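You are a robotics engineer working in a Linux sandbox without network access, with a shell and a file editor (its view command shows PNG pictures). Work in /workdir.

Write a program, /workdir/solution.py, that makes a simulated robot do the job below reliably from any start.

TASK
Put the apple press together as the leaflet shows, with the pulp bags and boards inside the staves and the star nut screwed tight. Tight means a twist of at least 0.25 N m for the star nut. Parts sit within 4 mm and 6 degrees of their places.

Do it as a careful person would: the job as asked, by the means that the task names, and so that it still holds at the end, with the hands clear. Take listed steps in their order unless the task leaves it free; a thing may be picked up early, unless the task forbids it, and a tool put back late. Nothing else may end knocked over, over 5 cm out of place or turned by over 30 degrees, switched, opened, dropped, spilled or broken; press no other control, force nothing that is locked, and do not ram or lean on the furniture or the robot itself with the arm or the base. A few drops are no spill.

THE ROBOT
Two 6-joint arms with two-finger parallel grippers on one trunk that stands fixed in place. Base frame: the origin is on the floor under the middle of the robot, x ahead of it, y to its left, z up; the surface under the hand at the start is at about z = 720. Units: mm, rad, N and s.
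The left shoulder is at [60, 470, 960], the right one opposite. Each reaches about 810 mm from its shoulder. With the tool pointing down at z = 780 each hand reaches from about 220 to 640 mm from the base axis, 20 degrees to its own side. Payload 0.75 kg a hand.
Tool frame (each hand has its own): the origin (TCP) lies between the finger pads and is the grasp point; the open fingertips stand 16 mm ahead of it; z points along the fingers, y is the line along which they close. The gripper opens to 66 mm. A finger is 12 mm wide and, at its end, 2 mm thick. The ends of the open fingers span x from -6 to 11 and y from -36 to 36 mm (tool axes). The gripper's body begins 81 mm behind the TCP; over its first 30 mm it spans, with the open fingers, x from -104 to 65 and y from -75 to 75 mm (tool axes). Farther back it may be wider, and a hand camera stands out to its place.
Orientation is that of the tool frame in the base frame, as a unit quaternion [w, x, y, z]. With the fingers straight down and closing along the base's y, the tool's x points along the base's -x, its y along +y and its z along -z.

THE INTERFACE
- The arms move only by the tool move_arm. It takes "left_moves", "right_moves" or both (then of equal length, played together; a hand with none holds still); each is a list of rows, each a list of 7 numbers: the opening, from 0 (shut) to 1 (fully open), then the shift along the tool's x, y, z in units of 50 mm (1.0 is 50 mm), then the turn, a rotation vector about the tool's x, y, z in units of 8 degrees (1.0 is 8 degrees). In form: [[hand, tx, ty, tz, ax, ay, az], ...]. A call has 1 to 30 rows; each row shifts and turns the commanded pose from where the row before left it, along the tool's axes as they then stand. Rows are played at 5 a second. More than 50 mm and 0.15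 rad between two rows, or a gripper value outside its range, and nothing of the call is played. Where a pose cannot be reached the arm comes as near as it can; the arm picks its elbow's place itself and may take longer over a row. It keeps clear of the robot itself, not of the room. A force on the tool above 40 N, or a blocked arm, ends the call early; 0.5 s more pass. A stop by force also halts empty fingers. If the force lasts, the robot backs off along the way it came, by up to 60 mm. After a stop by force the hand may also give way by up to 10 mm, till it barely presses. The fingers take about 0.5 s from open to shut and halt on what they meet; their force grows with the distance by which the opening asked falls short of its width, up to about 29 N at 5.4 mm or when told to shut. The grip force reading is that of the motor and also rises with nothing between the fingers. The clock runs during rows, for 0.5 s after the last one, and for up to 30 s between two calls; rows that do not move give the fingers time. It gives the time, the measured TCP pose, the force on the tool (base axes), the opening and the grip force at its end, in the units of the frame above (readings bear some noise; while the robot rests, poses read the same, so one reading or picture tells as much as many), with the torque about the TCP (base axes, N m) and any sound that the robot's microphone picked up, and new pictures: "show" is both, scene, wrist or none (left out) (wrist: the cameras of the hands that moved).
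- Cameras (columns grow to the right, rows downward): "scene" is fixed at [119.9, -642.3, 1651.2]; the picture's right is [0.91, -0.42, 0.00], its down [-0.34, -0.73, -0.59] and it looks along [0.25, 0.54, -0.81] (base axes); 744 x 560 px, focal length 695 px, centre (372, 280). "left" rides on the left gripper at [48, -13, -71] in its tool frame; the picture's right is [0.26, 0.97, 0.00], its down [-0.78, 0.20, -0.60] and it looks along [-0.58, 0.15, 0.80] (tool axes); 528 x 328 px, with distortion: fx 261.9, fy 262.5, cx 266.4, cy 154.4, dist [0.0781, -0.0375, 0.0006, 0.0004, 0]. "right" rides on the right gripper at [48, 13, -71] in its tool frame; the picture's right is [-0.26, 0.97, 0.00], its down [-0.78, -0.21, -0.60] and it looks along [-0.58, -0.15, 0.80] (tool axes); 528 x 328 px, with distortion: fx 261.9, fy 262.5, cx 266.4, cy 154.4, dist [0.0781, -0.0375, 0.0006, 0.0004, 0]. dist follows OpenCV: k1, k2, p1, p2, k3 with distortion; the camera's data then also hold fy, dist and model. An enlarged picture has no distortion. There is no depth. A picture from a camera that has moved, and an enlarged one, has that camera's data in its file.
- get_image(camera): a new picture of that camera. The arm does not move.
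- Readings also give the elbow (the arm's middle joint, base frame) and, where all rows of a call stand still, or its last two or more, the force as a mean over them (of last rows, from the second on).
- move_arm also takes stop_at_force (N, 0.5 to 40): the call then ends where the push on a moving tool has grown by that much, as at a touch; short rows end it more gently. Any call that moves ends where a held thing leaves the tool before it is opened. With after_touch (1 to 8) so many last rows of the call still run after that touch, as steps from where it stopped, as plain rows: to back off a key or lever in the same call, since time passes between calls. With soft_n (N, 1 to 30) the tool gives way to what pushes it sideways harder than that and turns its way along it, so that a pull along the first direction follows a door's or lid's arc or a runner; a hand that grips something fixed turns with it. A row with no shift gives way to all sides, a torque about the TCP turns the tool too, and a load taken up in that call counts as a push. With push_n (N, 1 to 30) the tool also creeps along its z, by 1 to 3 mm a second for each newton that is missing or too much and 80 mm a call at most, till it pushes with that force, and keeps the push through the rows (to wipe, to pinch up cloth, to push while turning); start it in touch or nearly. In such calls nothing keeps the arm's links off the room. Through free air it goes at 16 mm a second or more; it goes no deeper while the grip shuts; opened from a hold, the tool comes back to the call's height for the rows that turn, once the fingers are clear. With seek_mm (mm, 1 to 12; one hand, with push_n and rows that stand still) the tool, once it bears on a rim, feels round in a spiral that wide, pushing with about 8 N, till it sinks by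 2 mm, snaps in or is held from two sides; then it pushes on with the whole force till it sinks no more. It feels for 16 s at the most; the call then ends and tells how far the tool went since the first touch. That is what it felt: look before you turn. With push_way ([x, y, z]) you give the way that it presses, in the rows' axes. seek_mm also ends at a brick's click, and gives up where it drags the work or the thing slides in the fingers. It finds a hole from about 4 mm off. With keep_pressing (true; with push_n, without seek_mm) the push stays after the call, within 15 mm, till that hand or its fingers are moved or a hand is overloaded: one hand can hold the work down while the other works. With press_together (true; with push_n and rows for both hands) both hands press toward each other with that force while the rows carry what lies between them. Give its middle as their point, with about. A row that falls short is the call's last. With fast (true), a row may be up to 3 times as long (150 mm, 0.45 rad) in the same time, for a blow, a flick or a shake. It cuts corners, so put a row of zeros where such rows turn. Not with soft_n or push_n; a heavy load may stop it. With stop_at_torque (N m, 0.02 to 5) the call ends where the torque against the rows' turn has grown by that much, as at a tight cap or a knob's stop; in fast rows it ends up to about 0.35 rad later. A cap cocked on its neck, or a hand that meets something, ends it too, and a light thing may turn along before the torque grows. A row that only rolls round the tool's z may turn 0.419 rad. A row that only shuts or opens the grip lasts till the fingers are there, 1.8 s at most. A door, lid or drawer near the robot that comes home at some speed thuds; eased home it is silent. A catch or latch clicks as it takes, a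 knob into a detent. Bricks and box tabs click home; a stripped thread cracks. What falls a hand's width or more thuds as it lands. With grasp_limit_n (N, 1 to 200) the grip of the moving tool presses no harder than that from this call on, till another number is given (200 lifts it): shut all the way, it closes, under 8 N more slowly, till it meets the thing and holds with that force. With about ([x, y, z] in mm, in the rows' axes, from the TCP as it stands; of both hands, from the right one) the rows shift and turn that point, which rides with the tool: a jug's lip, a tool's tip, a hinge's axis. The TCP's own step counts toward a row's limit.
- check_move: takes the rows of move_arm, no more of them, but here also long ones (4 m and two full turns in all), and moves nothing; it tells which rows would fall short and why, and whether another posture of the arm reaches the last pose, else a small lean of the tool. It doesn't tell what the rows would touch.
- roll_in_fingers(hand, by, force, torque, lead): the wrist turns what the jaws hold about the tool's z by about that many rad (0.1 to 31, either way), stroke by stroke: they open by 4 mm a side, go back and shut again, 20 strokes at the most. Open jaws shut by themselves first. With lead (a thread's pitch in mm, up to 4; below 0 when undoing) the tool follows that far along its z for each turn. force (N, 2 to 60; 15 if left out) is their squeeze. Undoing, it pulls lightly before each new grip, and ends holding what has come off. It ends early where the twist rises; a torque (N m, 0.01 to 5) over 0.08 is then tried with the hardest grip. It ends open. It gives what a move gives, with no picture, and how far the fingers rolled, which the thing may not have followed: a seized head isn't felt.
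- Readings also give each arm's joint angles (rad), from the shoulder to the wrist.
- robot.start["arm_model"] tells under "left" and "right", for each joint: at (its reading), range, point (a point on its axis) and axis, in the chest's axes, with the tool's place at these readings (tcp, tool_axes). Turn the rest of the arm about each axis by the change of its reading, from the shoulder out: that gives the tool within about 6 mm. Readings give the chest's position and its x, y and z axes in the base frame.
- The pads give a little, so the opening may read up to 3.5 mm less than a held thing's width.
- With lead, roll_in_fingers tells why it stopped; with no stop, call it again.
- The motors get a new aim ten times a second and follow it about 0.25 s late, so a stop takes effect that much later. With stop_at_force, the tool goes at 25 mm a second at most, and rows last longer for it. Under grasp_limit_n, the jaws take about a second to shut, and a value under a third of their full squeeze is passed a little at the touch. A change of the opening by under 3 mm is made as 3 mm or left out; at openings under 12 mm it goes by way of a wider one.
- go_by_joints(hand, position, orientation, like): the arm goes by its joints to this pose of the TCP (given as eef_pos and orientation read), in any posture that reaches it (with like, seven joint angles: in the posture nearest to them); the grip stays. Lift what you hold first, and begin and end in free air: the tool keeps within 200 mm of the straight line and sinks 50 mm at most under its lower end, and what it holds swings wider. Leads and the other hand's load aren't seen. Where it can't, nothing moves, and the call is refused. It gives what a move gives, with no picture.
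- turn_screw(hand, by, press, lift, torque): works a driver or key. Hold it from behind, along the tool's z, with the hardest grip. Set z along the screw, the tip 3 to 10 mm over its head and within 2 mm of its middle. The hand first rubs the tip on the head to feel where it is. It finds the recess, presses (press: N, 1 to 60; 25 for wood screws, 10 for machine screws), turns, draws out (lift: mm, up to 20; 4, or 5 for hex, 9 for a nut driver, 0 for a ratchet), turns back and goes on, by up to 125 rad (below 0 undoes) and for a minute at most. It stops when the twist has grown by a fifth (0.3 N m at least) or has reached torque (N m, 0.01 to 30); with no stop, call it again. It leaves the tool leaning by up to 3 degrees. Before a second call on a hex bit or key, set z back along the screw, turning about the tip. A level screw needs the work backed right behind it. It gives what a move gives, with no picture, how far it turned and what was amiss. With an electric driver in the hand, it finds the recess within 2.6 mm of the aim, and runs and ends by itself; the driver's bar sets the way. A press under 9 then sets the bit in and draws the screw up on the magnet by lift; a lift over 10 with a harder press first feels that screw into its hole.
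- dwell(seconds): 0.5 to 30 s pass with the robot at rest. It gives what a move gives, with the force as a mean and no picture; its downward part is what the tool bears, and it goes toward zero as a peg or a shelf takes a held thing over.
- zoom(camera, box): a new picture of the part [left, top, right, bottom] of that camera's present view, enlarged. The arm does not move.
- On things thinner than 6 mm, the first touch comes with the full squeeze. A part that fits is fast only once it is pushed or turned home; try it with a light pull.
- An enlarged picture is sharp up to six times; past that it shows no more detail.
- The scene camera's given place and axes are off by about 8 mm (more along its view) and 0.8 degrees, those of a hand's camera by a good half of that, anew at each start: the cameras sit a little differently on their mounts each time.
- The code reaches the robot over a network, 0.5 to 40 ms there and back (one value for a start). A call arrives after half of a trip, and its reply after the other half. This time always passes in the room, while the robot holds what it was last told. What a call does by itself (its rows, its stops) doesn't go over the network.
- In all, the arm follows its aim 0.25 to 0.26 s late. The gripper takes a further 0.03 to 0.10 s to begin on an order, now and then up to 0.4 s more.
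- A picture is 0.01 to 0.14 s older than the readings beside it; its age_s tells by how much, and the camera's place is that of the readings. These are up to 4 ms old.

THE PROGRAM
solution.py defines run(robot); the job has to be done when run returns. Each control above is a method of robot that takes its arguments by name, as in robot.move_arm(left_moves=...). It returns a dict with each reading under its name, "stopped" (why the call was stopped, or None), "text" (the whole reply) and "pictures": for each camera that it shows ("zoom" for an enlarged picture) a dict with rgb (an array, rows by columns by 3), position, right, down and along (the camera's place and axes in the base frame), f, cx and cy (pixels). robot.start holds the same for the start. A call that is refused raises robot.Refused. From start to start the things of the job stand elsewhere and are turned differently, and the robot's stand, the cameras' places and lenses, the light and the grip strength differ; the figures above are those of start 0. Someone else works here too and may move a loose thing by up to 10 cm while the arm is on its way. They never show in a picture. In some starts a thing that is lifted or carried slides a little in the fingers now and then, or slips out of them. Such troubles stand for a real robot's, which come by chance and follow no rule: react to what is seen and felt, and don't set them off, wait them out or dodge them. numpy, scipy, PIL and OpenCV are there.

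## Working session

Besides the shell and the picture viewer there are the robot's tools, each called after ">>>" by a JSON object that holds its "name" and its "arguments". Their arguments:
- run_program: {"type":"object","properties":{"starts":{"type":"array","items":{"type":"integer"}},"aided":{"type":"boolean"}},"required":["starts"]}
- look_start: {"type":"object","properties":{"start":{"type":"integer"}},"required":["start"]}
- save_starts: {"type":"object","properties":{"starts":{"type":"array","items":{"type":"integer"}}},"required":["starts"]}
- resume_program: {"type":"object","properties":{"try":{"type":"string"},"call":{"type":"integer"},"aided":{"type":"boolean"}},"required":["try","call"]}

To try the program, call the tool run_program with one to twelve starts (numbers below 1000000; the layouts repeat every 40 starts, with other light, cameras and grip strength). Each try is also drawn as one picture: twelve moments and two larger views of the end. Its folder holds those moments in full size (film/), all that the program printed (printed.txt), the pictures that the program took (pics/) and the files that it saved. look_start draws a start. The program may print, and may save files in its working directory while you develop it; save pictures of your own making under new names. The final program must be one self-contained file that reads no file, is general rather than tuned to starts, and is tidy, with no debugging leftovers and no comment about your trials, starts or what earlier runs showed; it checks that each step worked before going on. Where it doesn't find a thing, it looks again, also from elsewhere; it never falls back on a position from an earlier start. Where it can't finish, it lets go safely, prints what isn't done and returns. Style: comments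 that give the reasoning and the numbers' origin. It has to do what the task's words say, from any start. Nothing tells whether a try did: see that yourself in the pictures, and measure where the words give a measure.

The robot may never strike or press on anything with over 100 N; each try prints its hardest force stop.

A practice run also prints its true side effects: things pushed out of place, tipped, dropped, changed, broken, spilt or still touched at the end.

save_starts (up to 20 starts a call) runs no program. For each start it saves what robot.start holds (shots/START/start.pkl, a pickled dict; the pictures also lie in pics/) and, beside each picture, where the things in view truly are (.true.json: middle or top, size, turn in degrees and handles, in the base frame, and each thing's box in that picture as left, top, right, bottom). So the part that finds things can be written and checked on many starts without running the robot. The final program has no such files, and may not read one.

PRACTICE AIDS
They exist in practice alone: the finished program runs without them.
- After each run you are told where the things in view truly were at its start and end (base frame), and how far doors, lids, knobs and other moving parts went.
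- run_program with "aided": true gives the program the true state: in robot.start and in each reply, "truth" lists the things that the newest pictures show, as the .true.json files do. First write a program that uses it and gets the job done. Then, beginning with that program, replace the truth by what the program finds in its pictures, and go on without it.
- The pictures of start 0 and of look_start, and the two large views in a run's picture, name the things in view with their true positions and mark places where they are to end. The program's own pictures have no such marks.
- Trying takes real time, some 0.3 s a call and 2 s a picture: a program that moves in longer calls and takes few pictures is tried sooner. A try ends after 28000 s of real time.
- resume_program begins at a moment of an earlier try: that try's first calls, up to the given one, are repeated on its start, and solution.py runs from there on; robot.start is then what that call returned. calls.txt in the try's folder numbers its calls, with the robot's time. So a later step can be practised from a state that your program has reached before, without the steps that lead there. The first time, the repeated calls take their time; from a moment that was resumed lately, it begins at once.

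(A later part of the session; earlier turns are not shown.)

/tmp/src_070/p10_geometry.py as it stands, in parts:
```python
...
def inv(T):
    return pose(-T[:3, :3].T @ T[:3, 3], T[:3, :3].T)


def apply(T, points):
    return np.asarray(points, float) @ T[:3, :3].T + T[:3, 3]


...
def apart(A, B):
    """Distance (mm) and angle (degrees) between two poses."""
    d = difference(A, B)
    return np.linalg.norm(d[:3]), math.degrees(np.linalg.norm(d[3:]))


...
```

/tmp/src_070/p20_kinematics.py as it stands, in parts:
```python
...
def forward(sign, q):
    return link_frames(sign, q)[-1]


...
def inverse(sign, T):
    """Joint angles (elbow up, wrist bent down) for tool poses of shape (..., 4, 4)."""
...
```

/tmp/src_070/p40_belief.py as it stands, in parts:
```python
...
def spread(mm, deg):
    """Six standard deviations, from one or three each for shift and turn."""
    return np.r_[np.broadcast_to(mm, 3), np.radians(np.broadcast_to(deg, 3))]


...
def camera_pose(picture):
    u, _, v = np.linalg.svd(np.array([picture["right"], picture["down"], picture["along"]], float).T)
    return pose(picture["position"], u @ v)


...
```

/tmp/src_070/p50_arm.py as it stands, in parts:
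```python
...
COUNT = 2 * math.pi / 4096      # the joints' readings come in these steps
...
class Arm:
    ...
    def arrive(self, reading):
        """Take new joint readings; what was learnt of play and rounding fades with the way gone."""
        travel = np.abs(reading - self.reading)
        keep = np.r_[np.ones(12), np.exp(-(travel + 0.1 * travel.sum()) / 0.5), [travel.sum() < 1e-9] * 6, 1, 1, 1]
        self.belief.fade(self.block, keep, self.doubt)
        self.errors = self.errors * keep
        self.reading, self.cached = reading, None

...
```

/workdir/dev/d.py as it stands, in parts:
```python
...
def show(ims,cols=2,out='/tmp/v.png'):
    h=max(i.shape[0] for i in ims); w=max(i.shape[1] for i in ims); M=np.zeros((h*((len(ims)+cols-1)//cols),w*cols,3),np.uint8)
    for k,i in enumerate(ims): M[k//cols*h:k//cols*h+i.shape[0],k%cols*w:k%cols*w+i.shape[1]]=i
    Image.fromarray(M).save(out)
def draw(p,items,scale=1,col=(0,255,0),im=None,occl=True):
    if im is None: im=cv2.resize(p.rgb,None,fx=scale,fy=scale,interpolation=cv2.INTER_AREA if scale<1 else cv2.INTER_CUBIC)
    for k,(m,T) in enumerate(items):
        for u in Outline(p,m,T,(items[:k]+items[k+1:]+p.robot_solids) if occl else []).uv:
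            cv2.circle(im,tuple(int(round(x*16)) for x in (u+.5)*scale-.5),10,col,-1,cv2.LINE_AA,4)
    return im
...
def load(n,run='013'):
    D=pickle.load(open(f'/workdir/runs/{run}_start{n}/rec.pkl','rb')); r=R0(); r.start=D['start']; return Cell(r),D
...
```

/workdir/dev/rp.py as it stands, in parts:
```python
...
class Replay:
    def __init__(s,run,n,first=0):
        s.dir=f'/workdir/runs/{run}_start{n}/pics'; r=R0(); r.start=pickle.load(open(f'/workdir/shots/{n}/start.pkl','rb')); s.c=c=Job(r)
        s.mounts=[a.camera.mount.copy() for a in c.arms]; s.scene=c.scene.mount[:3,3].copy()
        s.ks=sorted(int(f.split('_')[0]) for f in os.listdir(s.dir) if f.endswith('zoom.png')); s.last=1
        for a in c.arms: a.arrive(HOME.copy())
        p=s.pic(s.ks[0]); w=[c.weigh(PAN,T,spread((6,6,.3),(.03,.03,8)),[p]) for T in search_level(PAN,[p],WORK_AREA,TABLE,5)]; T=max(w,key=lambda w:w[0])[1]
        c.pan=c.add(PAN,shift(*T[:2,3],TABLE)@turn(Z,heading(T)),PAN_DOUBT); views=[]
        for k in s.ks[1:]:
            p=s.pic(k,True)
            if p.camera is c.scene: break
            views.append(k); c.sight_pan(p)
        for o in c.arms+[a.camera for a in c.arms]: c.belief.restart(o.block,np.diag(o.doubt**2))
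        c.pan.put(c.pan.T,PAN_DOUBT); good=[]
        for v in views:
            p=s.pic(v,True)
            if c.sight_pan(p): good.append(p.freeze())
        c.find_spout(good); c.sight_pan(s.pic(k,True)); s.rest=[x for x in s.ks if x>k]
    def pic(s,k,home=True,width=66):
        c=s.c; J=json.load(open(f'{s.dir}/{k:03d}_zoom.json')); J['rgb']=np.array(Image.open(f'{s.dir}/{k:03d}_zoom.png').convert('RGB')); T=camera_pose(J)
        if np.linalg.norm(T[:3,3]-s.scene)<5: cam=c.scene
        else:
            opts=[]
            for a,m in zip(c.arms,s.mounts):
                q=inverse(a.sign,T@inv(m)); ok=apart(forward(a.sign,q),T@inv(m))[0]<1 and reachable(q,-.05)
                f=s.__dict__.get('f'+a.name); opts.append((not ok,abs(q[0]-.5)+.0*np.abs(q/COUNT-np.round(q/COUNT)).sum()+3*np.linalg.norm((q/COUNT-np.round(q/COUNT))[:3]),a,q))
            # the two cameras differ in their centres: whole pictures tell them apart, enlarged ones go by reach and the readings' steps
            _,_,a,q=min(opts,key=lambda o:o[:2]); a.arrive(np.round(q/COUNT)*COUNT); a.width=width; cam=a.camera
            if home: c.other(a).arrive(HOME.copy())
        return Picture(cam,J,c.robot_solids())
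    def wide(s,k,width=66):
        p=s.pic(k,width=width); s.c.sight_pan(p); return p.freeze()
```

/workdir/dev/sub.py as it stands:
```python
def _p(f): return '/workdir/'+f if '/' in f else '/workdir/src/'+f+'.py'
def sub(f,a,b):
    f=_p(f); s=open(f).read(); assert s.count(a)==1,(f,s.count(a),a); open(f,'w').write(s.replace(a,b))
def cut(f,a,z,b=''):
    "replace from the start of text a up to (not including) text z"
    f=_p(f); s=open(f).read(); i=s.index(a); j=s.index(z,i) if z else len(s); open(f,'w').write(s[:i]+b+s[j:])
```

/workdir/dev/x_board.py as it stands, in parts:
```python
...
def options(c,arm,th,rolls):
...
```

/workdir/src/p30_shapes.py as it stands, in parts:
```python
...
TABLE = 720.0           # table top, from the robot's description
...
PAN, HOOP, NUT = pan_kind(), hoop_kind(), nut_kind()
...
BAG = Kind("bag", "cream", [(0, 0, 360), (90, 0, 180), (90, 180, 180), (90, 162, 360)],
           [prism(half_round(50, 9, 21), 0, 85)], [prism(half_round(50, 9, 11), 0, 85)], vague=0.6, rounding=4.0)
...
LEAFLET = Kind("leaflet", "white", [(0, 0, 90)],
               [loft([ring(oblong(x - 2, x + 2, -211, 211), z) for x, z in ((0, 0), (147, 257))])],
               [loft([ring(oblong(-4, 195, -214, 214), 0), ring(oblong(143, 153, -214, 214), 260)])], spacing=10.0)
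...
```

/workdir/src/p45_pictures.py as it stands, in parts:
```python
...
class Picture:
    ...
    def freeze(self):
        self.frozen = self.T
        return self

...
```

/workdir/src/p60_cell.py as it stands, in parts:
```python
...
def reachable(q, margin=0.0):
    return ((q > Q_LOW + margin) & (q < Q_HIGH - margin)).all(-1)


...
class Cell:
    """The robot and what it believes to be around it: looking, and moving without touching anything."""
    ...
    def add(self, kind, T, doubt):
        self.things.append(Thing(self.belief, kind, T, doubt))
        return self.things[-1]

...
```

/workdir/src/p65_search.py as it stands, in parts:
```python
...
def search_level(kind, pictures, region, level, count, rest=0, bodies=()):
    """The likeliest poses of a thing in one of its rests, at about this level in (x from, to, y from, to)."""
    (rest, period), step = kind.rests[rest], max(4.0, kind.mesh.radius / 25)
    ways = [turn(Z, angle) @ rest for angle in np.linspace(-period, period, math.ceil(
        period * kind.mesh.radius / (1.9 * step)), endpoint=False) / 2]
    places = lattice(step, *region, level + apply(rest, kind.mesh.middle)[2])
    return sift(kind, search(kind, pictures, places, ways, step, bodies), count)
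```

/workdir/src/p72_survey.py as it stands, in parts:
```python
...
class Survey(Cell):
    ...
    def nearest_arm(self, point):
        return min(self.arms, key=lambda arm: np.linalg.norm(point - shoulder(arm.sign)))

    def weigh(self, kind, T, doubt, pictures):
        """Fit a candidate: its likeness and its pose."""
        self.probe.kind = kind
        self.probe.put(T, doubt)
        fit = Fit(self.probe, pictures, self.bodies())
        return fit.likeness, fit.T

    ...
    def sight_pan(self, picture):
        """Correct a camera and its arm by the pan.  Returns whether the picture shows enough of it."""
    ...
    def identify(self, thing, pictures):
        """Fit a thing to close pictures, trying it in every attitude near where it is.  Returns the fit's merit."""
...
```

View /tmp/v.png

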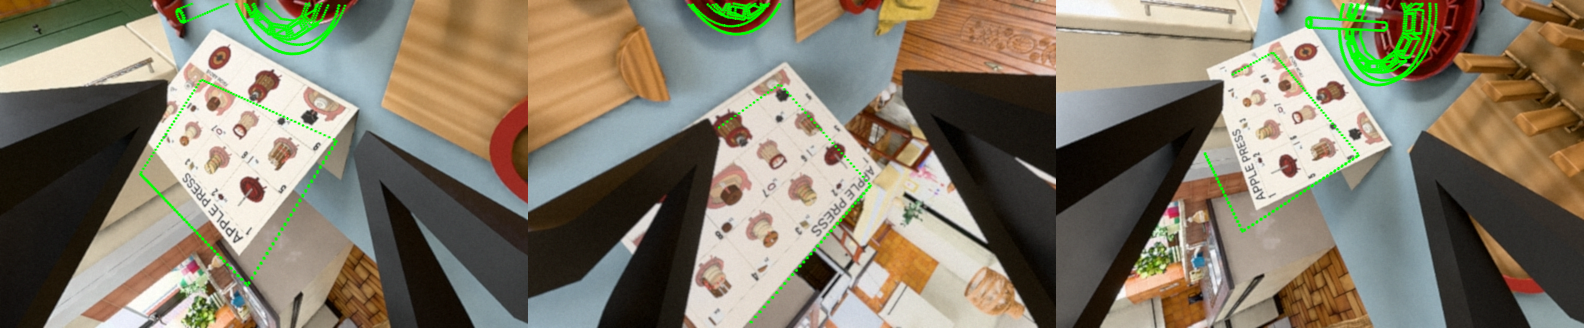

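```bash
cd /workdir; python - <<'E'
exec(open('/workdir/dev/sub.py').read())
cut('dev/rp.py','            opts=[]','            if home:','''            opts=s.options(T); aim=T[:3,3]+T[:3,2]*min((T[2,3]-750)/max(-T[2,2],.2),400)
            _,_,a,q=min(opts,key=lambda o:(o[2].name!=name if name else 0,o[0],o[2] is not c.nearest_arm(aim))); a.arrive(np.round(q/COUNT)*COUNT); a.width=width; cam=a.camera
''')
sub('dev/rp.py','    def pic(s,k,home=True,width=66):','''    def options(s,T):
        out=[]
        for a,m in zip(s.c.arms,s.mounts):
            q=inverse(a.sign,T@inv(m)); out.append((not(apart(forward(a.sign,q),T@inv(m))[0]<1 and reachable(q,-.05)),0,a,q))
        return out
    def pose(s,k): return camera_pose(json.load(open(f'{s.dir}/{k:03d}_zoom.json')))
    def pic(s,k,name=None,home=True,width=66):''')
cut('dev/rp.py','        for k in s.ks[1:]:','        for o in c.arms+','''        views=[]
        for k in s.ks[1:]:
            if np.linalg.norm(s.pose(k)[:3,3]-s.scene)<5: break
            views.append(k)
        ys=np.array([s.pose(v)[1,3]+300*(s.options(s.pose(v))[1][0]-1*s.options(s.pose(v))[0][0]) for v in views])
        names=dict(zip(views,(['left']*6+['right']*6)[::1 if ys[:6].mean()>ys[6:].mean() else -1]))
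        for v in views: c.sight_pan(s.pic(v,names[v]))
''')
sub('dev/rp.py','p=s.pic(v,True)','p=s.pic(v,names[v])')
sub('dev/rp.py','s.pic(k,True)); s.rest','s.pic(k)); s.rest')
sub('dev/rp.py','    def wide(s,k,width=66):\n        p=s.pic(k,width=width)','    def wide(s,k,width=66,name=None):\n        p=s.pic(k,name,width=width)')
E
cat > /tmp/a.py <<'E'
exec(open('/workdir/dev/rp.py').read())
R=Replay('069',21); c=R.c
pictures=[R.pic(k,n).freeze() for k,n in zip(R.rest[:2],('left','right'))]
x,y=c.pan.T[:2,3]; out=[]
for T in search_level(LEAFLET, pictures, (x + 150, x + 480, y - 300, y + 300), TABLE, 4):
    T0=T
    for _ in range(3): value, T = c.weigh(LEAFLET, T, spread((15, 15, 0.5), (0.1, 0.1, 3)), pictures)
    out.append((round(value,2),T0[:2,3].round(),T[:2,3].round()))
print(*out)
ims=[]
_f=Cell.fit
def f(s,th,ps):
    r=_f(s,th,ps)
    if V: print('   %.2f %.2f'%(r.likeness,r.score),apply(r.T,th.kind.mesh.middle),'up',r.T[2,:3],'from',th.T[2,:3])
    return r
Cell.fit=f
for n,kind,at,ks in ((30,BAG,(345,-28,745),(345,347,351)),(37,NUT,None,(865,868))):
    V=0; R=Replay('070',n); c=R.c; c.unexplored=[]; ps=[R.pic(k,'right',width=20 if n==30 else 57).freeze() for k in ks]
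    if at is None:
        p=ps[0]; d=p.T[:3,:3]@np.r_[(p.size/2-p.centre)/p.f,1]; at=p.T[:3,3]+d*(734-p.T[2,3])/d[2]
    th=c.add(kind,pose(at-kind.mesh.middle),spread(4,4)); t=time.time(); V=1
    print(n,c.identify(th,ps),th.middle,th.T[:3,:3],time.time()-t)
    ims+=[draw(p,[(kind.mesh,th.T)]) for p in ps]
    if n==30: np.save('/tmp/bag30.npy',th.T)
show(ims,3)
E
time python /tmp/a.py 2>&1 | sed 's/np.float64//g;s/array//g'
```

```text
((0.52), ([ 626., -168.]), ([ 615., -151.])) ((0.49), ([ 740., -183.]), ([ 617., -150.])) ((0.52), ([626., -59.]), ([ 615., -151.])) ((0.17), ([732.,   4.]), ([717., -18.]))
   0.10 0.43 [349.01 -29.83 741.85] up [ 0.04 -0.13  0.99] from [0. 0. 1.]
   0.60 0.72 [344.81 -26.56 762.11] up [0.46 0.89 0.  ] from [0.44 0.87 0.2 ]
   0.30 0.58 [339.25 -26.74 757.85] up [-0.64  0.77  0.04] from [-0.71  0.69  0.09]
   0.21 0.47 [354.26 -52.59 764.68] up [-0.15  0.99  0.05] from [-0.1   0.96  0.26]
   0.32 0.56 [356.13 -26.91 764.8 ] up [-0.06  1.    0.03] from [0. 1. 0.]
   0.31 0.55 [354.98 -27.3  765.29] up [ 0.1   0.99 -0.03] from [0. 1. 0.]
   0.08 0.40 [348.06  -9.64 717.15] up [ 0.22 -0.97 -0.03] from [ 0.27 -0.94  0.21]
   0.17 0.47 [352.41 -24.79 748.93] up [-0.08 -0.86  0.5 ] from [-0.18 -0.84  0.51]
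   0.11 0.50 [354.71 -17.26 747.23] up [-0.35  0.83  0.44] from [-0.43  0.74  0.52]
   0.14 0.43 [345.03 -34.47 743.95] up [-0.45  0.66  0.6 ] from [-0.43  0.74  0.52]
   0.14 0.45 [342.65 -13.25 750.85] up [0.54 0.76 0.37] from [0.51 0.75 0.42]
   0.17 0.47 [353.09 -21.39 741.33] up [ 0.07  0.99 -0.07] from [0. 1. 0.]
   0.10 0.48 [348.89 -29.93 758.92] up [-0.52  0.8   0.29] from [-0.59  0.75  0.31]
   0.15 0.47 [352.65 -22.15 744.13] up [-0.12  0.95  0.3 ] from [-0.1   0.96  0.26]
   0.30 0.62 [340.1  -26.53 758.34] up [-0.6   0.8   0.04] from [-0.64  0.77  0.04]
30 0.5891141977852743 [340.1  -26.53 758.34] [[-0.8  -0.6  -0.03]
 [ 0.   -0.05  1.  ]
 [-0.6   0.8   0.04]] 8.289602041244507
   0.65 0.80 [ 465.22 -559.75  720.72] up [ 0.01 -0.    1.  ] from [0. 0. 1.]
   0.48 0.65 [ 465.71 -558.99  732.61] up [ 0.11 -0.02 -0.99] from [-0. -0. -1.]
   0.49 0.64 [ 464.61 -559.37  733.5 ] up [ 0.07 -0.04 -1.  ] from [ 0.18 -0.2  -0.97]
   0.48 0.65 [ 466.02 -559.36  732.71] up [-0.09 -0.04 -0.99] from [-0. -0. -1.]
   0.49 0.65 [ 465.67 -558.94  732.64] up [ 0.04 -0.1  -0.99] from [-0. -0. -1.]
   0.41 0.62 [ 464.47 -560.2   735.57] up [ 0.09  0.   -1.  ] from [-0. -0. -1.]
   0.49 0.65 [ 465.77 -559.02  732.65] up [-0.05  0.09 -0.99] from [-0. -0. -1.]
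   0.66 0.80 [ 465.82 -559.82  718.46] up [-0.01 -0.    1.  ] from [0. 0. 1.]
   0.36 0.63 [ 464.92 -561.68  723.37] up [0.01 0.43 0.9 ] from [0.14 0.44 0.89]
   0.49 0.65 [ 465.81 -559.04  732.64] up [-0.06 -0.09 -0.99] from [-0. -0. -1.]
   0.51 0.73 [ 464.81 -560.45  716.56] up [0.01 0.12 0.99] from [0.14 0.44 0.89]
   0.32 0.57 [ 466.52 -560.25  732.69] up [ 0.1  -0.14 -0.99] from [ 0.17 -0.43 -0.89]
   0.31 0.59 [ 465.11 -561.63  725.9 ] up [0.43 0.28 0.86] from [0.42 0.35 0.83]
   0.66 0.80 [ 465.82 -559.82  718.51] up [0.01 0.01 1.  ] from [0. 0. 1.]
   0.49 0.65 [ 465.79 -558.91  732.48] up [ 0.03 -0.11 -0.99] from [ 0.04 -0.1  -0.99]
   0.46 0.60 [ 465.43 -559.44  733.91] up [ 0. -0. -1.] from [ 0. -0. -1.]
37 1.1357436019157425 [ 465.43 -559.44  733.91] [[-1.    0.07 -0.  ]
 [ 0.07  1.   -0.  ]
 [ 0.   -0.   -1.  ]] 2.194990873336792
real	0m22.475s
user	0m31.335s
sys	0m0.399s
```

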